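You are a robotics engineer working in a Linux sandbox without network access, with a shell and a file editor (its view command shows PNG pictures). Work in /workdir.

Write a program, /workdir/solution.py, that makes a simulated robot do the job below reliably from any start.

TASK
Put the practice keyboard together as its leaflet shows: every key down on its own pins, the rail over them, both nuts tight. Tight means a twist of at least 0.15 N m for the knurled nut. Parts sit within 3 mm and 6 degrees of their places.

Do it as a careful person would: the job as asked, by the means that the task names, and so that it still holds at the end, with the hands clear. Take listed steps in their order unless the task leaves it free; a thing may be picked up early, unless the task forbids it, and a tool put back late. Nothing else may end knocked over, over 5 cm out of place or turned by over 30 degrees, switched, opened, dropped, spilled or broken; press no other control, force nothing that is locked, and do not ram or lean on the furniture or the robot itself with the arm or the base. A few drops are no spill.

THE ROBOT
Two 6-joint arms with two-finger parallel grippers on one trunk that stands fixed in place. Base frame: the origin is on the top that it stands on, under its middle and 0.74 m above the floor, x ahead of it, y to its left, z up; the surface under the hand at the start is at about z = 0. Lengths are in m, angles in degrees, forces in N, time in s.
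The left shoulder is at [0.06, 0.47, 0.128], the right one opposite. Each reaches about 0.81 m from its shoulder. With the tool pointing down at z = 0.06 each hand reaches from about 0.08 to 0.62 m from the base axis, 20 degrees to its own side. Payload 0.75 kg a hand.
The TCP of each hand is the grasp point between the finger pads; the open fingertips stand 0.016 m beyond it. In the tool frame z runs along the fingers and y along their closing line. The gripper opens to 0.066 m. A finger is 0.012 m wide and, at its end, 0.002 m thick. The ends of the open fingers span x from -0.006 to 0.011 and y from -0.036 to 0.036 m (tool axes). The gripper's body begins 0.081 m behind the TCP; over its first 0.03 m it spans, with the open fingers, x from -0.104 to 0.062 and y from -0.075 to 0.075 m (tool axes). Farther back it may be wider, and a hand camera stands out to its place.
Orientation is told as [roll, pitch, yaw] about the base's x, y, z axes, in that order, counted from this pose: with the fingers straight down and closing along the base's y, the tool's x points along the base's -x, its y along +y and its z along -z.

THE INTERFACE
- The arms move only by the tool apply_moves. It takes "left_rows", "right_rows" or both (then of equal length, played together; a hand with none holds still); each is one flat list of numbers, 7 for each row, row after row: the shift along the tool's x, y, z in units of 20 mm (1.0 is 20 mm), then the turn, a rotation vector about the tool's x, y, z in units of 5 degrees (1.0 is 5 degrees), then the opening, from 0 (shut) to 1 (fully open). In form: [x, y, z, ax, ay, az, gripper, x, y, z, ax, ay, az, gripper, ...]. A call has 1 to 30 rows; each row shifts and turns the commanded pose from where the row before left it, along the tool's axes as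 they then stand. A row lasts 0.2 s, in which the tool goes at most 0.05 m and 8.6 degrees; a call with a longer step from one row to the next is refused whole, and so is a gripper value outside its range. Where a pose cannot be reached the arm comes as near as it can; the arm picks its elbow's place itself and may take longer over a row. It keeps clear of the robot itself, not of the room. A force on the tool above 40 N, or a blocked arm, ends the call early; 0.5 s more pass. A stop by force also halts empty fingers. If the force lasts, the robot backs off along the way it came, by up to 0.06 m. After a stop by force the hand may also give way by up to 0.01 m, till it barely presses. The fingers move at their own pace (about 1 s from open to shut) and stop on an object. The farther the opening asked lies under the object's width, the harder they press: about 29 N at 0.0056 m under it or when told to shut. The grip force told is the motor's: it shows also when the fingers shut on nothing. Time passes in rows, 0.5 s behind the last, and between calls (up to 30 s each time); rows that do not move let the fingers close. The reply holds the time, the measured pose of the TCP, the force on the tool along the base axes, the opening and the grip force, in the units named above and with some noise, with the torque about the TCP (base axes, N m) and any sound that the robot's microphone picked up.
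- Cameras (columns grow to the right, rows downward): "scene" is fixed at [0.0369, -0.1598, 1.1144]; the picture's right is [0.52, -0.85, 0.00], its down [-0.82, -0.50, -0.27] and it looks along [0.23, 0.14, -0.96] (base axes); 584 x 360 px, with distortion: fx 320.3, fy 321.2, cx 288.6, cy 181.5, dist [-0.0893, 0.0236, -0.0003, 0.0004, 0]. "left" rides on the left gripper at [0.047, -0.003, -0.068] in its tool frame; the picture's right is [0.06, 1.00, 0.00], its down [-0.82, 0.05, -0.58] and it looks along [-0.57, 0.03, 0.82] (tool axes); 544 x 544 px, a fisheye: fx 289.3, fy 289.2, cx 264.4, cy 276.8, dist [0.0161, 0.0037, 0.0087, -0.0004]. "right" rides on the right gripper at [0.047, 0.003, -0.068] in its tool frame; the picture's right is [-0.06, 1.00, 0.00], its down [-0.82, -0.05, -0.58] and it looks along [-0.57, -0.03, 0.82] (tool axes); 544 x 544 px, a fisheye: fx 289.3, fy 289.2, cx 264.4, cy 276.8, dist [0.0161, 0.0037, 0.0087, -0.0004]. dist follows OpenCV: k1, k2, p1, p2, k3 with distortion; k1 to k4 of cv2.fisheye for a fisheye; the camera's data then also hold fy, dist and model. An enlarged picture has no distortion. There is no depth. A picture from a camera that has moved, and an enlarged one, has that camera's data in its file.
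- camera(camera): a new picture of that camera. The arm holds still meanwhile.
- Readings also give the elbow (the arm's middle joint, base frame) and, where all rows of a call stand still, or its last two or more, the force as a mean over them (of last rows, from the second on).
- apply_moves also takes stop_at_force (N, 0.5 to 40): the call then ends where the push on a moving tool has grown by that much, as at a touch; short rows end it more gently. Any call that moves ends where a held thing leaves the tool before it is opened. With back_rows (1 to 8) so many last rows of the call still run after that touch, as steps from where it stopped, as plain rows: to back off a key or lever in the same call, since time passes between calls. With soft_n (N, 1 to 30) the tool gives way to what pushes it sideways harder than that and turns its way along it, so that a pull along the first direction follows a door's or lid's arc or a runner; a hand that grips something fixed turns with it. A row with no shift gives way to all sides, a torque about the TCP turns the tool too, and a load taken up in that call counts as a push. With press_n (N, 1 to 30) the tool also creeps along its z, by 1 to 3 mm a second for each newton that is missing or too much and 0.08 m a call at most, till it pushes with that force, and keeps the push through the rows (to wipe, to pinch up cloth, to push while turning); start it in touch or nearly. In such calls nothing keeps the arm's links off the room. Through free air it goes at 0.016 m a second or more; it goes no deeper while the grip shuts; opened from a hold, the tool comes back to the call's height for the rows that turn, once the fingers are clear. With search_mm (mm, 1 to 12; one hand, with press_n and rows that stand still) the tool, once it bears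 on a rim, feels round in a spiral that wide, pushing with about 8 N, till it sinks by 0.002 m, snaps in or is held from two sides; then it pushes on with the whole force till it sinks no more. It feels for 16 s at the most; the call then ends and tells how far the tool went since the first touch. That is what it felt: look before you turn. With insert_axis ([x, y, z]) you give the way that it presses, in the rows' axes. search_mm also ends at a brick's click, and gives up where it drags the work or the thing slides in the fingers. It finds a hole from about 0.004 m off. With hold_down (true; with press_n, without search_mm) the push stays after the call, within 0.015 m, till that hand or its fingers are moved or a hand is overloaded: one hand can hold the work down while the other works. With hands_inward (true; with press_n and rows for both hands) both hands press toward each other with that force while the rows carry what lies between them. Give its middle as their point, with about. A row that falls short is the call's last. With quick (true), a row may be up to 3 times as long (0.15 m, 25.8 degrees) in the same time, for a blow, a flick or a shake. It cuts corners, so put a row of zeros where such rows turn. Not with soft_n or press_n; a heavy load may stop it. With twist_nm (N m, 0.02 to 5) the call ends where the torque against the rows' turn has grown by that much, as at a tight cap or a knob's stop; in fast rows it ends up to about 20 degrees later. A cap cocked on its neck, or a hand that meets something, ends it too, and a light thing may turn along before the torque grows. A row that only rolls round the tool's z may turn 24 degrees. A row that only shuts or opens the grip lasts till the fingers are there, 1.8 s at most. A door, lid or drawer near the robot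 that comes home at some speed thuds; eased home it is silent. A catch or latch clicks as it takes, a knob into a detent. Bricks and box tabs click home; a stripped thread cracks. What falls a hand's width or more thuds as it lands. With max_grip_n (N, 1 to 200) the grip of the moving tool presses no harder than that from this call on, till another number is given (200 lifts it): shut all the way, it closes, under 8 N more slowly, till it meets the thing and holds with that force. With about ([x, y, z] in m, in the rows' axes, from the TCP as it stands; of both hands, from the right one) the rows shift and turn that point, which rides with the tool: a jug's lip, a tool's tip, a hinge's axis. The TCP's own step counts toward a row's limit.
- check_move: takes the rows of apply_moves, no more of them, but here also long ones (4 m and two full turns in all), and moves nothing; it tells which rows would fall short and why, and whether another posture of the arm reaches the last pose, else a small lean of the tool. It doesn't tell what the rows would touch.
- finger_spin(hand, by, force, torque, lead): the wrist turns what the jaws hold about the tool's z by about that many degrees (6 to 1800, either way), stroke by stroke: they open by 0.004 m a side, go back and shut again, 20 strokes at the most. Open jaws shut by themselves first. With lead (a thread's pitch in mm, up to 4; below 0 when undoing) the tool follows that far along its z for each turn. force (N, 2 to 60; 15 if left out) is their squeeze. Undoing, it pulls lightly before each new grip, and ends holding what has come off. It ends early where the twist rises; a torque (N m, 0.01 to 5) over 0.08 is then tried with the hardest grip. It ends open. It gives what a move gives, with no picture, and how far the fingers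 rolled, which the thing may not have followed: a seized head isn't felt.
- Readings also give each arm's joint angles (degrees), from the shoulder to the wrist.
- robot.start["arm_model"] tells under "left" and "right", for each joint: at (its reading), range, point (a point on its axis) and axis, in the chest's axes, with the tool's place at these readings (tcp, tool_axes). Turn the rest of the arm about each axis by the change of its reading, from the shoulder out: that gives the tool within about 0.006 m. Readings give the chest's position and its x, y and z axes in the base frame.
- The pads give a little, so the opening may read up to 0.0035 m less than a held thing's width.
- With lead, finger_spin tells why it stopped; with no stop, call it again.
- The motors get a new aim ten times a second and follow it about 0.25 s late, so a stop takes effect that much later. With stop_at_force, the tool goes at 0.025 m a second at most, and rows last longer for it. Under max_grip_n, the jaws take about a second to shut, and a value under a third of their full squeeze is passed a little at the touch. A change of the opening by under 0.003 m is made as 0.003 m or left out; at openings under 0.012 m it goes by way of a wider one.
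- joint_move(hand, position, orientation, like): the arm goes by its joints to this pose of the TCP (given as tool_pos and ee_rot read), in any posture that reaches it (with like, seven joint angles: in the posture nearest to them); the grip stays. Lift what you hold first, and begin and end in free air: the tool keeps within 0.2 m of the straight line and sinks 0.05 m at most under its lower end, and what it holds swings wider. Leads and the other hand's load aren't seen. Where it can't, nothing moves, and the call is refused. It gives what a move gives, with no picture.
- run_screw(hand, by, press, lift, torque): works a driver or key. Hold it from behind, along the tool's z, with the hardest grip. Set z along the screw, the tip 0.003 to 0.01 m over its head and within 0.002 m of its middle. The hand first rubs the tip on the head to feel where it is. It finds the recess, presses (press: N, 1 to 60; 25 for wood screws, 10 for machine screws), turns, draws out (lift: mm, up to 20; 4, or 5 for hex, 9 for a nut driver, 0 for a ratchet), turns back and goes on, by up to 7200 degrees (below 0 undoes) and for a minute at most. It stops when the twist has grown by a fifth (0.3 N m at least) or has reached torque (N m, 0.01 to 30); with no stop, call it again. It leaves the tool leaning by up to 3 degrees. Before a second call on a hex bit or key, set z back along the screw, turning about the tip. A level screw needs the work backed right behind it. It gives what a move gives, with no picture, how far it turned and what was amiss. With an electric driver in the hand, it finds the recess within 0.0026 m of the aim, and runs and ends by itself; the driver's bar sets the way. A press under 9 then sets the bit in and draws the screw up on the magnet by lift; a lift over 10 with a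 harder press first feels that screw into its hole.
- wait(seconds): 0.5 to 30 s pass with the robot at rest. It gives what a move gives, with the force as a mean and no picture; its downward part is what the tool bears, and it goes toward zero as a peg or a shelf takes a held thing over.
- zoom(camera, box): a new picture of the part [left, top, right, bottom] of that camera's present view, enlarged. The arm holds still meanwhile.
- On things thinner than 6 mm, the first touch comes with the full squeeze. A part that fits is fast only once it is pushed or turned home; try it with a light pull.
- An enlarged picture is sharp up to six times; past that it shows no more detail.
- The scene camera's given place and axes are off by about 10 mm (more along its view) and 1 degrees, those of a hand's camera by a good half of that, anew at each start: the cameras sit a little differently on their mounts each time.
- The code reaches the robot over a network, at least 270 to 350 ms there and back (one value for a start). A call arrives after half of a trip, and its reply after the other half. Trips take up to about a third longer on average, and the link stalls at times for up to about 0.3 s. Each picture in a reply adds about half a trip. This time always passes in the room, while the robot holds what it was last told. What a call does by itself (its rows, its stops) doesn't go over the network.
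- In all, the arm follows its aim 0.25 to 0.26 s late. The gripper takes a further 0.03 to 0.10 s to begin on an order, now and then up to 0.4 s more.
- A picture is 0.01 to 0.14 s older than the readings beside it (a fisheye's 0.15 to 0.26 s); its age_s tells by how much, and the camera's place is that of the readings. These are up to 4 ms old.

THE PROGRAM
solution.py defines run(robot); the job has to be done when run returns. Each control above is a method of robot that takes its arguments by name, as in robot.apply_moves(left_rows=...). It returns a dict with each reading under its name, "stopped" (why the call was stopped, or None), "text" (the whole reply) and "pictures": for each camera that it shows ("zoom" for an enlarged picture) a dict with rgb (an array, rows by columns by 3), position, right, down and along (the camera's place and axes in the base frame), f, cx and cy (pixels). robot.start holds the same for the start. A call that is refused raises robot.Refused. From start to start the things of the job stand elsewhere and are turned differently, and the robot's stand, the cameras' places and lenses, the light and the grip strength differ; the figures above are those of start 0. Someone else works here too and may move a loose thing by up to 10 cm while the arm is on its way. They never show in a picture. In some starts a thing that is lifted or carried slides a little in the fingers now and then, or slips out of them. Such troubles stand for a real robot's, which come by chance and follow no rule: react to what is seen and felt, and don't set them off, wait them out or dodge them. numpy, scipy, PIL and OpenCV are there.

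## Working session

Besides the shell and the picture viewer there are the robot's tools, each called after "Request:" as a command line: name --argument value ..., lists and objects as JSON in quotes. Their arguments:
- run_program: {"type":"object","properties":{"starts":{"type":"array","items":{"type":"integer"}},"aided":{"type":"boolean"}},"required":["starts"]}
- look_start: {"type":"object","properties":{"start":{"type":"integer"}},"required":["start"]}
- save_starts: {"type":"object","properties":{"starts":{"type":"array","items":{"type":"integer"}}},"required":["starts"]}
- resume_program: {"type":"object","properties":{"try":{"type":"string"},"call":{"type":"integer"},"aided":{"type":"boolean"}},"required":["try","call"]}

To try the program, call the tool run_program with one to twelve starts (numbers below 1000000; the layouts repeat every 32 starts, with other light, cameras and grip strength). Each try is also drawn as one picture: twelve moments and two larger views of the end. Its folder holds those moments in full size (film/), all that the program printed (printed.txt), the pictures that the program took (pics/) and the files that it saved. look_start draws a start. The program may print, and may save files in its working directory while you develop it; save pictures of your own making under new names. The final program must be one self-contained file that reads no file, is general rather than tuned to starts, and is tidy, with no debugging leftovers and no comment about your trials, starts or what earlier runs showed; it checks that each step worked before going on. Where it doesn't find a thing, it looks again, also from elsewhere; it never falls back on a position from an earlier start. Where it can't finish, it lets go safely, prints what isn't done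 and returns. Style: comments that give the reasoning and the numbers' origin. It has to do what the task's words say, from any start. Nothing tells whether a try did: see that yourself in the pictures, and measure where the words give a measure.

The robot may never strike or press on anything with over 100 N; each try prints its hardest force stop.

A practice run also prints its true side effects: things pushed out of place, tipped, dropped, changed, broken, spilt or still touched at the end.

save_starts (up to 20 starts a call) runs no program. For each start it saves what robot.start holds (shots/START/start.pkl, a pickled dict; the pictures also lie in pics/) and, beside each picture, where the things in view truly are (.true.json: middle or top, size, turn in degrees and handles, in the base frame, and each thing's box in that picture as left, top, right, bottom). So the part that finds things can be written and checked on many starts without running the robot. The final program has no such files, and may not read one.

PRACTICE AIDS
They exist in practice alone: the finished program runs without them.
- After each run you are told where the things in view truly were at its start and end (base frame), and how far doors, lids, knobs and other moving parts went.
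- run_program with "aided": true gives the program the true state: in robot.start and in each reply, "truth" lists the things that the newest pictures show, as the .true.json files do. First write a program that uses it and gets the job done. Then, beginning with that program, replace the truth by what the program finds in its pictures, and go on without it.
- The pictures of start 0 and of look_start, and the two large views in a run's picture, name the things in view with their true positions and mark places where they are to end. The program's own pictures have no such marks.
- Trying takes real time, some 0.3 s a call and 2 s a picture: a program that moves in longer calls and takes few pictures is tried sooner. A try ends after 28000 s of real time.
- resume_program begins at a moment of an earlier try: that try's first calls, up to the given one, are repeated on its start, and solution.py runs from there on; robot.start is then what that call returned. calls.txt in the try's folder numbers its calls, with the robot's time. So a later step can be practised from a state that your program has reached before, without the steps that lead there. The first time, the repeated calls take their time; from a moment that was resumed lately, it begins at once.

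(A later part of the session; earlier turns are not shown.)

View /workdir/pics/m.png

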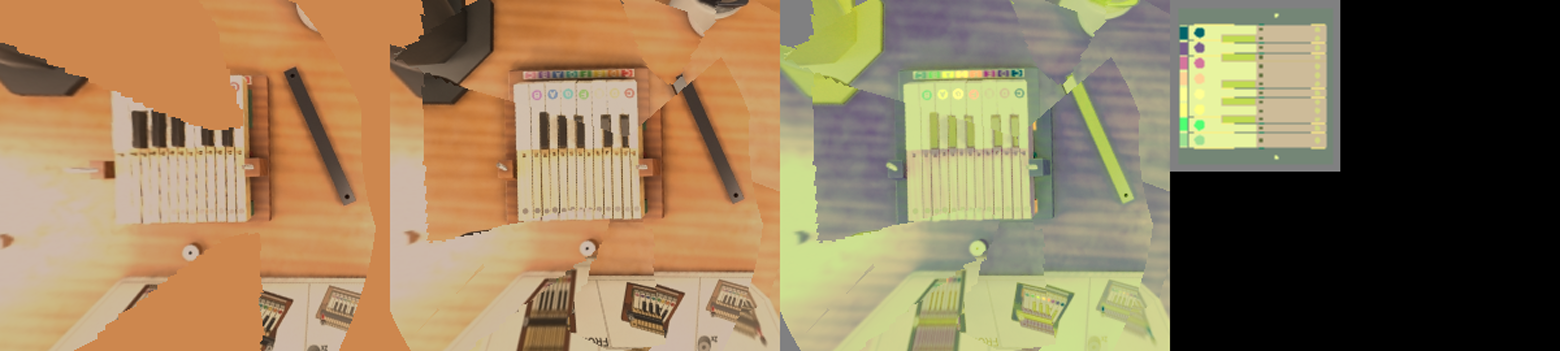

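```bash
cd /workdir; awk '/^nut/{f=1} f' runs/035_start303/log.txt | grep -v anchor | head -120 | cut -c1-200; cat /tmp/q8.out; ls -la dev/ident.pkl
```

```text
nut right 0/0/0/0 goal t 1354.1
  sight 165 0.97 [-0.24  0.13 -0.55  0.02  0.03  0.01] 
  sight 166 1.00 [ 0.09  0.37 -0.47 -0.    0.06  0.  ] 
  down 0.8 0.5 0.4
  width 23.6 23.5
  held 167 0.93 1 [ 0.    0.   -0.17 -0.    0.    0.  ]
  held 168 0.60 3 [-0.11  0.15  0.33  0.01 -0.01 -0.  ]
  bed 168 ['0.61'] [-0.42 -0.33 -0.5   0.54  0.   -0.17]
  reach True [  44.38  -21.12  140.68   -0.42   61.7  -149.99] [-0.88 -0.15 -0.26  0.    0.01 -0.  ]
  held 169 0.79 3 [ 0.18  0.01 -0.26 -0.   -0.02 -0.  ]
  bed 169 ['0.52'] [ 0.31 -0.39 -0.19  0.58 -0.04  0.07]
  settled [-0.04  0.2  20.73] ([0.399, -0.653, 0.007], 0, 75.0)
   peck 0 [0. 0.] [-1.96 -0.33 11.18] 13.5
  pushed 0 [-2.81 -0.11  4.01] -69 right
  held 170 0.10 7 [-0.97 -1.1   0.47  0.   -0.01  0.  ]
  bed 170 ['0.47'] [ 0.22  0.04 -0.05  0.5   0.   -0.06]
  off [ 3.87  2.03  1.26 -0.04 -5.35 67.03] [-0.8, 1.0, 2.1] ([0.399, -0.653, 0.007], 0, 75.0)
  bed 171 ['0.52'] [-0.58  0.33  0.04  0.42  0.17  0.21]
  SEATED 171 0.03 [-0.14 -1.29  4.57  0.44  0.01 -0.21] ([0.399, -0.653, 0.007], 0, 75.0)
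nut: it does not show in its place
  bed 172 ['0.62'] [ 0.06  0.46  0.59  0.06  0.11 -0.19]
  review nut 0.10 [ 0.86 -4.97  0.22  0.17 -0.06  0.  ]
  found nut [ 215.58 -296.46   74.33] 180 180 tilt 180 err 406
FREE nut right 180 -2/90/40/0 14.0 False
  sight 175 0.95 [-0.03  0.43  0.08  0.42  0.58  0.  ] 
  sight 176 0.92 [-0.09  0.27 -0.7   0.56 -0.39  0.  ] 
  down -0.5 1.1 -0.4
  width 23.6 23.5
  held 177 0.85 3 [-0.31  0.03 -0.04  0.01  0.02  0.  ]
  held 178 0.03 7 [-0.19 -0.39 -0.16  0.   -0.   -0.  ]
  bed 181 ['0.60'] [ 0.61 -0.55 -0.84  0.68 -0.15  0.2 ]
  found nut [250.48 -50.68   9.49] 6 90 tilt 89 err 618
nut right 0/0/0/0 goal t 1510.9
  sight 182 1.00 [-0.83  0.74 -0.53  0.02  0.03  0.01] 
  sight 183 0.99 [ 0.24 -0.2  -0.4  -0.01  0.05  0.  ] 
  down 0.5 -0.5 0.3
  width 22.3 23.5
  held 184 0.88 1 [ 1.6   0.08 -0.1   0.    0.01 -0.  ]
    TEXT t: 1536.9 | left_tool_pos: [0.2775, 0.466, 0.21] | left_ee_rot: [-1.5, -1.1, 1.1] | left_force: [-0.1, 0.1, -0.1] | left_ft_torque: [-0.03, 0.02, 0.01] | left_opening: 0.02 | left_grasp_force
nut: stopped in row 10 (right hand): the held thing left the tool; the commanded pose is now the measured one
  found nut [ 332.82 -646.39   12.71] -180 180 tilt 180 err 3
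FREE nut right 90 0/180/-50/0 14.0 False
  sight 188 0.64 [ 0.37 -1.82  1.81  1.6   0.06 -0.  ] 
  sight 189 0.59 [0.36 0.7  2.3  0.73 0.03 0.  ] 
  down 0.6 0.0 0.8
  width 22.1 23.5
  held 190 0.02 7 [ 0.04  1.38 -0.05 -0.    0.    0.  ]
  held 191 0.81 3 [ 0.11 -0.23 -4.34  0.    0.01 -0.  ]
  bed 194 ['0.58'] [ 0.23  0.57  0.51  0.1  -0.41 -0.2 ]
  found nut [  92.24 -215.58   -1.61] 0 0 tilt 0 err 492
nut right 0/0/0/0 goal t 1638.0
  sight 195 0.97 [ 0.39  0.56 -0.5   0.    0.01  0.  ] 
  sight 196 0.97 [-0.09  0.49 -0.38  0.01  0.02  0.  ] 
  down 0.5 0.0 -0.3
  width 23.9 23.5
  held 197 0.94 1 [-0.45  0.11  0.62  0.   -0.01 -0.  ]
  held 198 0.60 3 [ 0.06  0.03 -0.08  0.   -0.01 -0.  ]
  bed 198 ['0.60'] [-0.42 -0.51 -0.25  0.57 -0.09 -0.08]
  reach True [  44.37  -21.01  140.82   -0.33   61.39 -150.13] [-0.93 -0.14  0.85  0.01  0.01 -0.  ]
  held 199 0.75 3 [ 0.15 -0.04 -0.2  -0.01 -0.02  0.  ]
  bed 199 ['0.51'] [-0.28 -0.2  -0.06  0.61 -0.13  0.05]
  settled [-0.04  0.   20.54] ([0.33, -0.646, 0.007], 180, 150.0)
   peck 0 [0. 0.] [-2.12  0.27  9.37] 9.1
  pushed 0 [-3.11  1.31  3.98] -69 right
  held 200 0.00 7 [ 0.11 -0.    0.07  0.    0.   -0.  ]
  bed 200 ['0.50'] [ 0.3  -0.25  0.26  0.47 -0.07  0.07]
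  off [ 2.21  0.66  2.43 -0.54 -4.57 73.26] [1.3, 2.5, 3.4] ([0.33, -0.646, 0.007], 180, 150.0)
  bed 201 ['0.50'] [-0.49  0.39  0.11  0.37  0.17  0.19]
  SEATED 201 0.00 [ 0.19 -0.46  5.04 -0.07  0.02 -0.19] ([0.33, -0.646, 0.007], 180, 150.0)
nut: it does not show in its place
  bed 202 ['0.51'] [ 0.24  0.27 -0.98  0.66  0.05 -0.12]
  review nut 0.03 [-2.51  0.56 -0.43 -0.01 -0.02 -0.  ]
  found nut [ 206.48 -385.1     9.25] 56 90 tilt 90 err 292
nut: no hand gets to it
FREE nut right 180 1/-30/40/0 14.0 False
  sight 205 1.00 [ 0.09 -0.08 -0.23  0.03  0.03 -0.  ] 
  sight 206 0.99 [-0.02  0.07  0.56 -0.01  0.06 -0.  ] 
  down -0.6 2.2 1.0
  width 24.0 23.5
  held 207 0.61 3 [ 0.02  0.03  0.29 -0.   -0.01  0.  ]
  held 208 0.18 7 [-0.18 -0.1  -0.06 -0.   -0.   -0.  ]
  bed 211 ['0.52'] [ 0.26 -0.3  -0.39  0.19 -0.06 -0.11]
  found nut [249.19 -48.39  10.22] -6 90 tilt 90 err 4
FREE nut right 90 0/180/-50/0 14.0 False
  sight 212 0.61 [ 0.24 -0.09  2.72  0.63  0.04  0.  ] 
  sight 213 0.47 [ 0.34  0.14  3.08 -0.12  0.08  0.  ] 
  down -1.1 -0.6 -0.4
  width 22.0 23.5
  held 214 0.10 7 [-0.15  1.53 -0.05 -0.    0.    0.  ]
  held 215 0.77 3 [ 0.06 -0.22 -5.37  0.01 -0.02 -0.  ]
  bed 218 ['0.60'] [-0.19  0.35 -0.02  0.34 -0.04  0.27]
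  found nut [  92.61 -214.36   -1.28] 0 0 tilt 0 err 4
nut right 0/0/0/0 goal t 1906.5
  sight 219 0.97 [-0.24  0.63 -0.55 -0.    0.01  0.  ] 
  sight 220 0.96 [-0.1   0.02  0.03  0.01  0.02  0.  ] 
  down 0.7 0.2 0.1
  width 23.9 23.5
  held 221 0.96 1 [ 0.48  0.16  0.36  0.    0.   -0.  ]
  held 222 0.63 3 [ 0.09 -0.02 -0.09 -0.   -0.   -0.  ]
  bed 222 ['0.55'] [-0.11 -0.09 -0.27  0.39 -0.1  -0.29]
  reach True [  44.39  -21.08  140.76   -0.49   61.43 -142.82] [-0.09 -0.14  0.18 -0.    0.   -0.  ]
  held 223 0.85 3 [ 0.33 -0.08 -0.44 -0.   -0.03 -0.  ]
  bed 223 ['0.46'] [ 0.01 -0.6   0.09  0.47 -0.13 -0.08]
  settled [-0.23  0.28 19.59] ([0.205, -0.326, 0.089], 1, 135.0)
   peck 0 [0. 0.] [-2.45  1.1   8.75] 7.5
  pushed 0 [-3.1   1.25  5.  ] -77 right
  held 224 0.08 7 [-2.36 -1.2  -1.5   0.    0.   -0.  ]
  bed 224 ['0.47'] [ 0.26  1.06  0.01  0.39 -0.1   0.35]
  off [ 1.66  2.87  2.86  0.21 -4.67 65.25] [1.5, 2.5, -0.9] ([0.204, -0.33, 0.082], 14, -175.0)
  bed 225 ['0.54'] [-0.92 -0.45 -0.17  0.44  0.09 -0.23]
  SEATED 225 0.08 [-0.73 -1.55  4.52  0.39 -0.03  0.23] ([0.163, -0.344, 0.012], 90, -49.0)
nut: it does not show in its place
  bed 226 ['0.51'] [ 0.05 -0.02  0.42  0.43 -0.01  0.  ]
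  review nut 0.10 [-4.15  1.3  -0.91  0.04 -0.01  0.  ]
  found nut [ 206.76 -384.82    9.27] -125 90 tilt 90 err 60
  found nut [ 161.46 -347.94    9.7 ] -146 90 tilt 90 err 4
nut: no hand gets to it
nut: no hand gets to it
Stopped: too many tries. Not done: nut, nutls: cannot access 'dev/ident.pkl': No such file or directory
```

```bash
cd /workdir; ls; ls dev | head -100; cat /tmp/q8.out | tail; ls -la dev/ident.pkl; wc -l src/*; ps aux | grep python | head
```

```text
dev
pics
runs
shots
solution.py
src
start0
4_map_old.py
a1.py
ba0.pkl
ba0.py
ba1.py
ba2.pkl
ba2.py
ba3.pkl
ba3.py
ba4.py
ba5.py
base0.py
c1.py
c2.py
c3.py
c4.py
cal0.pkl
d1.py
d2.py
d3.py
d4.py
d5.py
d6.py
d7.py
d8.py
d9.py
ed.py
feet.pkl
final.sh
final_033.py
geo.py
h0.py
h1.py
h2.py
h3.py
h4.py
held.pkl
held_fits.pkl
holds.pkl
holds2.pkl
holds3.pkl
hunt.py
ident.pkl
k1.py
lay.py
lg.py
lib.py
m1.py
m2.py
mk.sh
mkset.py
mock.py
n1.py
n10.py
n11.py
n12.py
n13.py
n14.py
n15.py
n16.py
n17.py
n18.py
n19.py
n2.py
n20.py
n21.py
n22.py
n23.py
n3.py
n4.py
n5.py
n6.py
n7.py
n8.py
n9.py
names.py
nuts.sh
o1.py
o10.py
o11.py
o2.py
o3.py
o4.py
o5.py
o6.py
o7.py
o8.py
o9.py
p1.py
p2.py
p3.py
p4.py
q1.py
q2.py
q3.py
q4.py
q5.py
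q6.py
q7.py
q8.py
-rw-r--r-- 1 agent agent 379509 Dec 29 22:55 dev/ident.pkl
   119 src/1_geometry.py
   306 src/2_vision.py
   169 src/3_arm.py
   226 src/4_map.py
    29 src/5_cal.py
    97 src/6_room.py
   233 src/7_plan.py
   782 src/8_job.py
  1961 total
agent    11475  0.0  0.0   4320  2692 ?        S    22:57   0:00 grep python
```

```bash
cd /workdir; cat src/1_* src/2_* src/3_*
```

```text
"""Puts the practice keyboard together in its leaflet's order: 8 white keys, 5 sharps, the rail, 2 nuts.

The hand cameras survey the table, and both arms are calibrated on pictures of the key bed. Every part is found by
laying a model's edges on the pictures: before it is taken, in the fingers, over its pins or studs, and once more
after it is let go. What has been moved or has fallen is looked for again, set upright, and taken anew.

Lengths are in mm and angles in degrees throughout; a pose is a 4x4 matrix.
"""
from contextlib import suppress
from functools import lru_cache
from itertools import product

import cv2
import numpy as np
from numpy.linalg import norm
from scipy.ndimage import minimum_filter1d
from scipy.optimize import least_squares
from scipy.spatial import ConvexHull
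from scipy.spatial.transform import Rotation

RAD = np.pi / 180


# ---------------------------------------------------------------- poses

def shift(x=0., y=0., z=0.):
    T = np.eye(4)
    T[:3, 3] = x, y, z
    return T


def turn(axis, deg):
    i, j = {'x': (1, 2), 'y': (2, 0), 'z': (0, 1)}[axis]
    T = np.eye(4)
    T[i, i] = T[j, j] = np.cos(deg * RAD)
    T[j, i] = np.sin(deg * RAD)
    T[i, j] = -T[j, i]
    return T


def inv(T):
    U = np.eye(4)
    U[:3, :3] = T[:3, :3].T
    U[:3, 3] = -T[:3, :3].T @ T[:3, 3]
    return U


def nudge(v):
    """The pose with shift v[:3] and rotation vector v[3:]."""
    T = shift(*v[:3])
    T[:3, :3] = cv2.Rodrigues(np.asarray(v[3:], float) * RAD)[0]
    return T


def gap(A, B):
    """Shift and rotation vector that lead from pose A to pose B, in A's axes."""
    T = inv(A) @ B
    return np.r_[T[:3, 3], Rotation.from_matrix(T[:3, :3]).as_rotvec() / RAD]


def moved(T, points):
    return np.asarray(points, float) @ T[:3, :3].T + T[:3, 3]


def unit(vectors):
    return vectors / norm(vectors, axis=-1, keepdims=True)


def yaw_of(T):
    return np.arctan2(T[1, 0], T[0, 0]) / RAD


def roll_of(T):
    """Which way up a part lies: 0 is upright, 90 and 270 are its sides."""
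    return round(np.arctan2(-T[2, 0], T[2, 2]) / RAD / 90) % 4 * 90


def flat(x, y, yaw, z=0.):
    return shift(x, y, z) @ turn('z', yaw)


def levelled(T):
    return flat(*T[:2, 3], yaw_of(T))


def tool_pose(place, yaw=0., pitch=0., roll=0.):
    """Tool pose as the robot tells it: all angles zero is fingers straight down."""
    return flat(*place[:2], yaw, place[2]) @ turn('y', pitch) @ turn('x', roll) @ turn('y', 180)


# ---------------------------------------------------------------- kinematics
# Link sizes and joint ranges are those of robot.start["arm_model"]. The joints are
# waist, shoulder, elbow, forearm roll, wrist pitch and wrist roll.

SIGN = {'left': 1, 'right': -1}
SHOULDER = {side: np.array([60, 470 * s, 128.1]) for side, s in SIGN.items()}
ELBOW_AHEAD, UPPER_ARM, FOREARM, HAND = 59.55, 300., 300., 199.7


def forward(side, q):
    return (shift(*SHOULDER[side]) @ turn('z', q[0]) @ turn('y', q[1]) @ shift(ELBOW_AHEAD, 0, UPPER_ARM)
            @ turn('y', q[2] - 90) @ shift(FOREARM) @ turn('x', q[3]) @ turn('y', q[4]) @ shift(HAND)
            @ turn('x', q[5]) @ turn('y', 90))


def inverse(side, T):
    """Joint angles with elbow up and wrist bent down. Beyond its length the arm comes out straight."""
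    wrist = T[:3, 3] - HAND * T[:3, 2] - SHOULDER[side]
    upper = np.hypot(ELBOW_AHEAD, UPPER_ARM)
    far = np.clip(norm(wrist), 10, upper + FOREARM - 1e-6)
    lean = np.arctan2(ELBOW_AHEAD, UPPER_ARM) / RAD
    waist = np.arctan2(wrist[1], wrist[0]) / RAD
    shoulder = (np.arctan2(np.hypot(*wrist[:2]), wrist[2])
                - np.arccos((upper**2 + far**2 - FOREARM**2) / (2 * upper * far))) / RAD - lean
    elbow = 180 - np.arccos((upper**2 + FOREARM**2 - far**2) / (2 * upper * FOREARM)) / RAD + lean
    M = inv(turn('z', waist) @ turn('y', shoulder + elbow - 90)) @ T @ turn('y', -90)
    return np.array([waist, shoulder, elbow, np.arctan2(M[1, 0], -M[2, 0]) / RAD,
                     np.arccos(np.clip(M[0, 0], -1, 1)) / RAD, np.arctan2(M[0, 1], M[0, 2]) / RAD])


# ---------------------------------------------------------------- models of the parts
# Sizes are measured on the kit. Colours are its usual RGB; only their ratios are used.

COLOUR = dict(table=(205, 135, 78), plate=(175, 110, 70), felt=(85, 135, 80), cloth=(170, 58, 62),
              wood=(245, 220, 150), ivory=(255, 255, 245), ebony=(58, 50, 47), lead=(150, 138, 115),
              steel=(215, 210, 205), chrome=(215, 210, 205), hole=(60, 35, 20), slate=(75, 75, 77),
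              black=(25, 25, 25), unknown=(np.nan,) * 3,
              red=(245, 85, 75), orange=(255, 165, 75), yellow=(255, 235, 90), green=(115, 205, 85),
              teal=(70, 200, 180), blue=(85, 135, 220), purple=(185, 100, 200), pink=(255, 190, 210))
SHADE = 0.65        # light comes from above, so sides are this much darker
NOTES = ['red', 'orange', 'yellow', 'green', 'teal', 'blue', 'purple', 'pink']
KEYS = NOTES + ['sharp']


def box(colour, x, y, z):
    return colour, (x, y, z), False


def disc(colour, x, y, radius, z):
    return colour, ((x - radius, x + radius), (y - radius, y + radius), z), True


def about(middle, width):
    return middle - width / 2, middle + width / 2


class Shape:
    """Boxes and upright discs, with points and directions sampled along their edges."""

    def __init__(self, parts, step=2.5):
        self.parts = parts
        self.colour = np.array([COLOUR[part[0]] for part in parts], float)
        # Chrome sides mirror the table.
        self.shaded = np.where([[part[0] == 'chrome'] for part in parts], COLOUR['table'], SHADE * self.colour)
        self.box = np.array([part[1] for part in parts], float)
        self.round = np.array([part[2] for part in parts])
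        self.bounds = np.array([self.box[..., 0].min(0), self.box[..., 1].max(0)])
        self.middle, self.size = self.bounds.mean(0), self.bounds[1] - self.bounds[0]
        points, tangents = [], []
        for span, is_round in zip(self.box, self.round):
            size = span[:, 1] - span[:, 0]
            levels = span[2][int(size[2] < 2):]     # a thin layer has one outline only
            if is_round:
                a = np.linspace(0, 2 * np.pi, int(5 * size[0] / step) + 4, endpoint=False)
                rim = span[:2].mean(1) + size[0] / 2 * np.c_[np.cos(a), np.sin(a)]
                points += [np.c_[rim, z + 0 * a] for z in levels]
                tangents += [np.c_[-np.sin(a), np.cos(a), 0 * a]] * len(levels)
                continue
            for axis in np.flatnonzero(size >= 3):
                along = np.linspace(*span[axis], max(2, int(size[axis] / step)) + 2)[1:-1]
                lines = [span[0], span[1], levels]
                lines[axis] = along
                points.append(np.stack(np.meshgrid(*lines), -1).reshape(-1, 3))
                tangents.append(np.tile(np.eye(3)[axis], (len(points[-1]), 1)))
        self.points, self.tangents = np.vstack(points), np.vstack(tangents)

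    def distance(self, points):
        """How far each point is from the shape."""
        beyond = np.maximum(self.box[..., 0] - points[..., None, :], points[..., None, :] - self.box[..., 1])
        return norm(np.maximum(beyond, 0), axis=-1).min(-1)

    def lie(self, roll):
        """Its pose at rest on the table when rolled about its length: on the facet of its hull under its middle."""
        corners = [(x, y, z) for xs, ys, zs in self.box for x in xs for y in ys for z in zs]
        facets = ConvexHull(moved(turn('y', roll), corners)).equations
        facets = facets[facets[:, 2] < -0.5]
        *normal, offset = facets[np.argmin(facets @ turn('y', roll) @ np.r_[self.middle, 1] / facets[:, 2])]
        return shift(z=-offset) @ nudge(np.r_[0, 0, 0, np.cross(normal, [0, 0, -1]) / RAD]) @ turn('y', roll)

    def cast(self, T, eye, rays):
        """Depth and colour where rays first meet the shape at pose T."""
        origin, rays = moved(inv(T), eye), rays @ T[:3, :3]
        with np.errstate(all='ignore'):
            t = (self.box - origin[:, None]).astype(np.float32) / rays[:, None, :, None].astype(np.float32)
            near, far = np.minimum(t[..., 0], t[..., 1]), np.maximum(t[..., 0], t[..., 1])
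            enter, leave = near.max(2), far.min(2)
            spans = self.box[self.round]
            centre, radius = spans[:, :2].mean(2) - origin[:2], (spans[:, 0, 1] - spans[:, 0, 0]) / 2
            square = (rays[:, :2]**2).sum(1)[:, None]
            middle = rays[:, :2] @ centre.T / square
            half = np.sqrt(middle**2 - ((centre**2).sum(1) - radius**2) / square)
            enter[:, self.round] = np.maximum(enter[:, self.round], middle - half)
            leave[:, self.round] = np.minimum(leave[:, self.round], middle + half)
            enter = np.where((enter < leave) & (enter > 0), enter, np.inf)
            first = enter.argmin(1)
            depth, near = (a[np.arange(len(rays)), first] for a in (enter, near))
            outward = (origin + depth[:, None] * rays - self.box[first].mean(2)) * [1, 1, 0]
            normal = np.where(depth[:, None] > near.max(1, keepdims=True), unit(outward),
                              -np.sign(rays) * np.eye(3)[near.argmax(1)])
        return depth, np.where(normal @ T[2, :3, None] > 0.5, self.colour[first], self.shaded[first])


def cast(scene, eye, rays):
    """Depth and colour where rays first meet a list of (shape, pose)."""
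    depth, colour = np.full(len(rays), np.inf), np.full((len(rays), 3), np.nan)
    for shape, T in scene:
        with np.errstate(all='ignore'):     # only rays that meet the shape's bounding box are worth casting
            t = (shape.bounds - moved(inv(T), eye))[:, None] / (rays @ T[:3, :3])
        near = np.flatnonzero(np.maximum(np.minimum(*t).max(1), 0) < np.minimum(np.maximum(*t).min(1), depth))
        if len(near):
            d, c = shape.cast(T, eye, rays[near])
            nearer = d < depth[near]
            depth[near[nearer]], colour[near[nearer]] = d[nearer], c[nearer]
    return depth, colour


class Group:
    """A list of (shape, pose) that is matched and fitted as one shape."""

    def __init__(self, members):
        self.members = members
        self.points = np.vstack([moved(T, shape.points) for shape, T in members])
        self.tangents = np.vstack([shape.tangents @ T[:3, :3].T for shape, T in members])
        self.bounds = np.array([self.points.min(0) - 1, self.points.max(0) + 1])

    def cast(self, T, eye, rays):
        return cast([(shape, T @ U) for shape, U in self.members], eye, rays)


# The bed's frame: origin under its middle, x to the player's right, y from the front to the back.
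PLATE, STUD_X, STUD_Y, POST_TOP, STUD_TOP = 12., 108., 31.3, 49., 75.
PIN_Y, PIN_TOP, KEY_SEAT = 9.3, 46.3, 24.
HEAD_X = dict(zip(NOTES, -82.25 + 23.5 * np.arange(8)))
PIN_X = dict(zip(NOTES, (-86.95, -58.75, -30.55, -16.79, 10.07, 36.93, 63.79, 82.25)))
SHARP_X = (-72.85, -44.65, -3.36, 23.5, 50.36)
TAIL_WIDTH = dict(zip(NOTES, (13, 13, 13, 12.3, 12.3, 12.3, 12.3, 22.4)))

TABLE = Shape([box('table', (-2000, 2000), (-2000, 2000), (-20, 0))], step=1000)
BED = Shape([box('plate', (-120, 120), (-119, 119), (0, PLATE)),
             box('ivory', (-94, 94), (-117, -104), (PLATE, PLATE + 0.1)),
             box('felt', (-95, 95), (-95, -32.8), (PLATE, PLATE + 1)),
             box('cloth', (-95, 95), about(PIN_Y, 7.8), (PLATE, 23)),
             box('felt', (-95, 95), (84.5, 107), (PLATE, 22.6))]
            + [box('plate', about(x, 20.5), about(STUD_Y, 25), (PLATE, POST_TOP)) for x in (-STUD_X, STUD_X)]
            + [disc('steel', x, STUD_Y, 3, (POST_TOP, STUD_TOP)) for x in (-STUD_X, STUD_X)]
            + [box(note, about(HEAD_X[note], 20), (-115.8, -105.1), (PLATE, PLATE + 0.2)) for note in NOTES])
# The three rows of pins, made wide enough not to get between the corners of a finger unnoticed.
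PIN_ROWS = Shape([box('steel', (-90, 90), about(y, 14), (PLATE, top))
                  for y, top in ((-80.7, 29), (-40.7, 29), (PIN_Y, PIN_TOP))])


def white_key(note, dot):
    """A key's frame lies like the bed's, with its origin at the lower end of the balance hole."""
    x = HEAD_X[note] - PIN_X[note]
    head, tail = about(x, 22.4 + GLARE), about(0, TAIL_WIDTH[note] + GLARE)
    return Shape([box('wood', tail, (-62.5, 99.6), (0, WOOD)), box('wood', head, (-111.9, -62.5), (0, WOOD)),
                  box('ivory', tail, (-62.5, -8.3), (WOOD, IVORY)), box('ivory', head, (-111.9, -62.5), (WOOD, IVORY)),
                  disc(dot, x, DOT_Y, 7.9, (IVORY, IVORY + 0.1)), disc('lead', 0, 84.7, 4.3, (WOOD, WOOD + 0.1)), HOLE])


GLARE = 0.3     # pale things look this much wider than they are, and dark ones narrower
WOOD, IVORY, EBONY, DOT_Y = 15.5, 16.9, 27.4, -94.9
HOLE = box('hole', (-2.2, 2.2), (-3.5, 2.2), (WOOD, WOOD + 0.1))
# The D's head is in the middle of where the others' are, and wood is about the mean of the dots' colours.
ANY_WHITE = white_key('orange', 'wood')
SHAPES = {note: white_key(note, note) for note in NOTES}
SHAPES['sharp'] = Shape([box('wood', about(0, 11.5 + GLARE), (-61, 99.6), (0, WOOD)),
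                         box('ebony', about(0, 10), (-60.6, -9.3), (WOOD, EBONY)),
                         disc('lead', 0, 84.7, 3.8, (WOOD, WOOD + 0.1)), HOLE])
SHAPES['rail'] = Shape([box('slate', about(0, 22 - GLARE), about(0, 240 - GLARE), (0, 12))]
                       + [disc('black', 0, y, 3.85, (12, 12.1)) for y in (-STUD_X, STUD_X)])
SHAPES['nut'] = Shape([disc('chrome', 0, 0, 8, (0, 4)), disc('chrome', 0, 0, 12.5, (4, 14)),
                       disc('hole', 0, 0, 3, (-0.1, 14.1))], step=1.5)


def fingers(opening):
    """The fingers in the tool's frame, as steps that widen, and draw apart, toward the gripper's body."""
    steps = [((-6, 7), (0, 4), (6, 16)), ((-8, 10), (0, 9), (-6, 6)), ((-10, 13), (1, 14), (-18, -6)),
             ((-12, 17), (2.5, 20), (-32, -18)), ((-14, 20), (4, 24), (-46, -32)), ((-16, 16), (6, 60), (-80, -46)),
             ((16, 28), (11, 60), (-80, -46))]
    return Shape([box('unknown', x, sorted(s * (opening / 2 + np.array(y))), z) for x, y, z in steps for s in (-1, 1)]
                 + [box('unknown', (-104, 30), (-75, 75), (-111, -75))], step=20)


# ---------------------------------------------------------------- pictures

class View:
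    """A fisheye or enlarged picture with the camera's pose, and the fingers that stand in its way."""

    def __init__(self, picture, arm, q):
        self.rgb = np.asarray(picture['rgb'], np.float32)
        self.size = np.array(self.rgb.shape[1::-1])
        self.focal = np.array([picture['f'], picture.get('fy', picture['f'])])
        self.centre = np.array([picture['cx'], picture['cy']])
        self.fisheye = picture['dist'] if picture.get('model') == 'fisheye' else None
        self.arm, self.q, self.fingers = arm, q, fingers(arm.width)
        self.renewed()

    def renewed(self):
        """The view with its place reckoned from the arm's errors as they are known now."""
< truncated lines 311-318 >
...roject(self, points):
        X = moved(inv(self.pose), points)
        if self.fisheye is None:
            return self.centre + self.focal * X[..., :2] / np.maximum(X[..., 2:], 1e-3)
        r = norm(X[..., :2], axis=-1, keepdims=True) + 1e-9
        return self.centre + self.focal * X[..., :2] / r * self.bend(np.minimum(np.arctan2(r, X[..., 2:]), 1.6))

    def rays(self, pixels):
        m = (pixels - self.centre) / self.focal
        r = norm(m, axis=1, keepdims=True) + 1e-9
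        angles = np.linspace(0, 1.6, 400)
        angle = np.arctan(r) if self.fisheye is None else np.interp(r, self.bend(angles), angles)
        return np.c_[m / r * np.sin(angle), np.cos(angle)] @ self.pose[:3, :3].T

    def inside(self, pixels, margin=4):
        ok = ((pixels >= margin) & (pixels <= self.size - 1 - margin)).all(-1)
        # The fisheye's corners are black beyond a circle of 300 pixels.
        return ok if self.fisheye is None else ok & (norm(pixels - self.centre, axis=-1) < 300 - margin)

    def at(self, pixels):
        pixels = pixels.astype(np.float32)
        return cv2.remap(self.rgb, pixels[..., 0], pixels[..., 1], cv2.INTER_LINEAR, borderMode=cv2.BORDER_REPLICATE)

    def expect(self, scene, pixels):
        """Depth and colour that a list of (shape, pose) would give at these pixels."""
        return cast(scene + [(self.fingers, self.tool)], self.pose[:3, 3], self.rays(pixels))


def contrast(a, b):
    """Relative colour step from b to a. Brightness counts for a third only, as shadows change it."""
    step = 2 * (a - b) / (a + b + 20)
    return step - 0.65 * step.mean(-1, keepdims=True)


def find_edges(view, shape, T, others, reach):
    """For each visible edge point, the four best colour steps within reach across the edge."""
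    points = moved(T, shape.points)
    pixels = view.project(points)
    distance = norm(points - view.pose[:3, 3], axis=1)
    scene = [(shape, T)] + others + [(TABLE, np.eye(4))]
    index = np.flatnonzero(view.inside(pixels))
    index = index[view.expect(scene, pixels[index])[0] > distance[index] - 0.8]
    points, pixels, scale = points[index], pixels[index], view.focal[0] / distance[index]
    tangent = view.project(points + shape.tangents[index] @ T[:3, :3].T) - pixels
    length = norm(tangent, axis=1)
    tangent /= length[:, None] + 1e-9
    normal = tangent[:, ::-1] * [1, -1]
    wanted = contrast(view.expect(scene, pixels + 1.5 * normal)[1], view.expect(scene, pixels - 1.5 * normal)[1])
    strength = norm(wanted, axis=1)
    usable = (strength > 0.15) & (length > 0.3 * scale)
    if usable.sum() < 8:
        return None
    index, pixels, tangent, normal, wanted, strength, scale = (
        a[usable] for a in (index, pixels, tangent, normal, wanted, strength, scale))

    span = int(np.clip(reach * np.median(scale), 3, 60))
    across = np.arange(-span - 3, span + 3.01, 0.5)
    line = pixels[:, None] + across[:, None] * normal[:, None]
    profile = sum(view.at(line + k * tangent[:, None]) for k in (-1.5, -0.5, 0.5, 1.5)) / 4
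    seen = contrast(profile[:, 11:-1], profile[:, 1:-11])
    alike = (seen * wanted[:, None]).sum(2) / strength[:, None]
    cosine = alike / (norm(seen, axis=2) + 0.02)
    score = np.clip(1.5 * alike / strength[:, None], 0, 1) * np.clip((cosine - 0.5) / 0.35, 0, 1)
    # The edge lies where the slope peaks; a parabola through three samples places it between them.
    slope = norm(profile[:, 7:-3] - profile[:, 3:-7], axis=2)
    a, b, c = slope[:, :-2], slope[:, 1:-1], slope[:, 2:]
    score *= (b >= a) & (b > c) & view.inside(line[:, 6:-6], 2)
    offset = across[6:-6] + 0.25 * np.clip((a - c) / np.minimum(a - 2 * b + c, -1e-6), -1, 1)
    best = np.argsort(-score * np.exp(-0.3 * (offset / span)**2), axis=1)[:, :4]
    return (shape.points[index], pixels, normal, scale,
            np.take_along_axis(offset, best, 1), np.take_along_axis(score, best, 1))


def fit(views, shape, guess, spread, others=(), reaches=(8, 3, 1.2), centre=(0, 0, 0)):
    """Lays a shape's edges on those in some pictures, starting from a guess.

    spread holds the guess's standard deviations at the shape's point centre: across, along, up, and the turns about
    these. Returns the pose, its quality (the share of the edge points that were found), its information matrix, and
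    the number of edge points in view.
    """
    spread = np.array(spread, float)[[2, 1, 0, 5, 4, 3] if roll_of(guess) % 180 else slice(6)]
    lever = np.eye(6)
    lever[:3, 3:] = np.cross(np.eye(3), centre).T * RAD
    T, prior = guess, lever.T @ np.diag(1 / spread**2) @ lever
    for reach in reaches:
        edges = [(view, found) for view in views if (found := find_edges(view, shape, T, list(others), reach))]
        if not edges:
            return guess, 0., prior, 0
        pixels, normal, scale, offset, score = (np.concatenate(a) for a in zip(*(found[1:] for _, found in edges)))

        def across(U):
            seen = np.concatenate([view.project(moved(U, found[0])) for view, found in edges])
            return ((seen - pixels) * normal).sum(1)

        for blur in np.geomspace(reach / 2, reach / 5, 6):
            now = across(T)
            J = np.stack([(across(T @ nudge(d)) - now) / 0.02 for d in 0.02 * np.eye(6)], 1)
            sigma = np.hypot(blur * scale, 0.6)
            miss = offset - now[:, None]
            vote = score * np.exp(-0.5 * (miss / sigma[:, None])**2)
            support = vote.sum(1)
            # Neighbouring points share their errors, so six of them count as one.
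            weight = support / (support + 0.15) / sigma**2 / 6
            information = prior + J.T @ (J * weight[:, None])
            pull = J.T @ (weight * (vote * miss).sum(1) / (support + 1e-9)) - prior @ gap(guess, T)
            T = T @ nudge(np.linalg.solve(information, pull))
    return T, np.mean(support > 0.3), information, len(support)


# ---------------------------------------------------------------- one arm

# The cameras' places on the grippers as the robot gives them.
MOUNT = {'left': nudge([47, -2.74, -68.1, -28.09, -26.46, 83.63]),
         'right': nudge([47, 2.74, -68.1, -26.88, -28.54, 90.21])}
WIDE = 66.
TIP = 16.       # the fingertips stand this far beyond the TCP
SIDEWAYS = np.array([True, False, False, True, False, True])    # joints that rest while the tool goes straight down
STICK = np.array([0.08, 0.1, 0.1, 0.2, 0.1, 0.25])              # a joint doesn't follow smaller changes
CLOSE = np.array([0.07, 0.3, 0.45, 0.15, 0.4, 0.22])            # sideways, each of these is worth half a millimetre
LOOSEN = np.array([0.7, 1., 0.8, 0.7, 0.7, 0.7])                # a move this long surely frees a joint that sticks
EASE = (0.5, 0.2, 0.05, 0.)
LAG_LIMITS = [-1., -3.5, -2.5, -1.2, -2., -1.2], [1., 1.2, 2., 1.2, 2., 1.2]


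class Trouble(Exception):
    """A step didn't work, so things have to be looked at anew."""


class Arm:
    """Moves one arm and takes its pictures, with the errors of its joints and camera taken out."""

    def __init__(self, robot, side):
        self.robot, self.side = robot, side
        self.errors = np.zeros(15)      # six joint offsets, the camera's mount, the arm's base
        self.opening = WIDE
        # How far each joint trails its command when it moves down (first row) or up.
        self.lag = np.array([[-0.1, -1.6, -0.85, -0.2, -0.2, -0.25], [0.1, -0.25, 0., 0.2, 0.2, 0.25]])
        self.note(robot.start)
        self.command, self.adrift = self.q, False

    def note(self, reply):
        self.reply = reply
        roll, pitch, yaw = reply[self.side + '_ee_rot']
        self.q = inverse(self.side, tool_pose(1000 * np.array(reply[self.side + '_tool_pos']), yaw, pitch, roll))
        self.width = 1000 * reply[self.side + '_opening']

    def true_tool(self, q, errors):
        return shift(*errors[12:]) @ forward(self.side, q + errors[:6])

    def true_camera(self, q, errors):
        return self.true_tool(q, errors) @ MOUNT[self.side] @ nudge(errors[6:12])

    @property
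    def tool(self):
        return self.true_tool(self.q, self.errors)

    def joints_for(self, T):
        return inverse(self.side, shift(*-self.errors[12:]) @ T) - self.errors[:6]

    def rows(self, start, end):
        """(row, joint angles after it) for the way between two commands, halved until each step is allowed."""
        step = gap(forward(self.side, start), forward(self.side, end)).round(7)
        # A row may go 50 mm and 8.6 degrees, or roll by 24, and is given in units of 20 mm and 5 degrees.
        most = 22 if abs(step[:5]).max() < 1e-6 else 8
        if norm(step[:3]) < 45 and norm(step[3:]) < most:
            return [([*(step[:3] / 20).tolist(), *(step[3:] / 5).tolist(), self.opening / WIDE], end)]
        return self.rows(start, (start + end) / 2) + self.rows((start + end) / 2, end)

    def play(self, commands, **options):
        """Runs through a list of commanded joint angles."""
        steps = [step for start, end in zip([self.command, *commands], commands) for step in self.rows(start, end)]
        for first in range(0, len(steps), 30):
            rows, ends = zip(*steps[first:first + 30])
            self.note(self.robot.apply_moves(**{self.side + '_rows': sum(rows, [])}, **options))
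            self.command = ends[-1]
            # Soft joints trail by 20 mm and 4 degrees at most. Beyond that, the arm has been kept from going there.
            off = gap(forward(self.side, self.command), forward(self.side, self.q))
            if self.reply['stopped'] or norm(off[:3]) > 35 or norm(off[3:]) > 8:
                self.command, self.adrift = self.q, True
                raise Trouble(self.reply['stopped'] or 'the arm did not follow')

    def follow(self, path, free=True, **options):
        """Goes through a list of joint angles, each joint's command leading by its lag."""
        commands, rest, lead = [], self.q, self.command - self.q
        way, run = np.zeros(6), np.zeros(6)
        for q in path:
            step = q - rest
            moving = (abs(step) > STICK) | (step * way > 0)
            run = np.where(moving, step + run * (step * way > 0), run)
            way, rest = np.sign(run), np.where(moving, q, rest)
            lead = np.where(moving, self.lag[(way > 0).astype(int), np.arange(6)], lead)
            commands.append(rest + lead)
        self.play(commands, **options)
        # What a joint is still short of after a real move, it gets as more lead the next time it goes that way.
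        real = (abs(run) > 0.8 * LOOSEN) & free
        self.lag[(way > 0).astype(int)[real], real] += 0.4 * np.clip(rest - self.q, -1, 1)[real]
        self.lag = np.clip(self.lag, *LAG_LIMITS)

    def trace(self, poses, **options):
        """Moves as from the first pose through the others, but from where it stands, so that idle joints rest."""
        goals = np.array([self.joints_for(T) for T in poses])
        self.follow(self.q + goals - goals[0], False, **options)

    def line(self, q, T, pace=30.):
        """Joint angles along a straight way from q to T. The tool turns as the joints do, so within their range."""
        start, goal = self.true_tool(q, self.errors), self.joints_for(T)
        count = int(max(norm(T[:3, 3] - start[:3, 3]) / pace, abs(goal - q).max() / 5)) + 1
        path = []
        for share in np.arange(1, count + 1) / count:
            U = self.true_tool(q + share * (goal - q), self.errors)
            U[:3, 3] = start[:3, 3] + share * (T[:3, 3] - start[:3, 3])
            between = self.joints_for(U)
            path.append(between if between[2] > 25 else q + share * (goal - q))
        return path

    def go(self, T, pace=30., first=(), free=True):
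        """A straight move, after the joint angles in first. It ends gently, so the joints stop where they should."""
        path = [self.q, *first]
        *path, goal = path + self.line(path[-1], T, pace)
        self.follow(path[1:] + [goal + s * (path[-1] - goal) for s in EASE], free)

    def settle(self, T, slack=1.):
        """Comes down to T afresh until all joints are close to it; small corrections would only stick and slip."""
        goal = self.joints_for(T)
        back = self.joints_for(shift(z=8) @ T) - goal
        # On a stretched arm the shoulder hardly has to move for that. It is then lifted all the same.
        back[1] = min(back[1], -LOOSEN[1])
        back = np.where(SIDEWAYS | (back > 0), 1, -1) * np.maximum(abs(back), LOOSEN)
        lag = self.lag.copy()
        for attempt in range(10):
            off = abs(self.q - goal) > slack * CLOSE
            # The longer it takes, the more it will do that the joints' errors just cancel at the fingertips.
            miss = moved(self.tool, [0, 0, TIP]) - moved(T, [0, 0, TIP])
            if abs(miss[2]) < 2.5 and (not off.any() or np.hypot(*miss[:2]) < 0.2 * slack * attempt):
                break
            if miss[2] > 8 and attempt > 1:
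                self.lag = lag
                raise Trouble('the hand has come down on something')
            self.follow([np.where(off | ~SIDEWAYS, goal + s * back, self.q) for s in (1, 1, *EASE)])

    def anchor(self):
        """Rows only shift the commanded pose, which the robot also changes by itself. A joint move sets it anew."""
        T = forward(self.side, self.command)
        angles = Rotation.from_matrix((T @ turn('y', 180))[:3, :3]).as_euler('xyz', degrees=True)
        before = self.q  # DBG
        try:  # DBG
            self.note(self.robot.joint_move(hand=self.side, position=(T[:3, 3] / 1000).tolist(), orientation=angles.tolist(), like=list(self.reply[self.side + '_joint angles'])))  # DBG
            self.adrift = False  # DBG
            if abs(self.q - before).max() > 0.3: print('   anchor', self.side, self.q - before)  # DBG
        except self.robot.Refused as e: print('ANCHOR refused', e)  # DBG
        return  # DBG
        with suppress(self.robot.Refused):
            self.note(self.robot.joint_move(hand=self.side, position=(T[:3, 3] / 1000).tolist(),
                                            orientation=angles.tolist(),
                                            like=list(self.reply[self.side + '_joint angles'])))
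            self.adrift = False

    def grip(self, opening):
        self.opening = opening
        self.play([self.command])

    def rise(self):
        """The turn of the shoulder alone that lifts the tool by a millimetre."""
        shoulder = np.eye(6)[1]
        return shoulder / (self.true_tool(self.q + shoulder, self.errors) - self.tool)[2, 3]

    def lift(self, height, pace=15.):
        q = self.joints_for(shift(z=height) @ self.tool)
        if q[2] < 25 or q[4] > 124:     # the elbow or the wrist would run out of range
            q = self.q + height * self.rise()
        self.go(self.true_tool(q, self.errors), pace)
        if self.adrift:
            self.anchor()

    def look(self):
        return View(self.robot.camera(camera=self.side)['pictures'][self.side], self, self.q)
```

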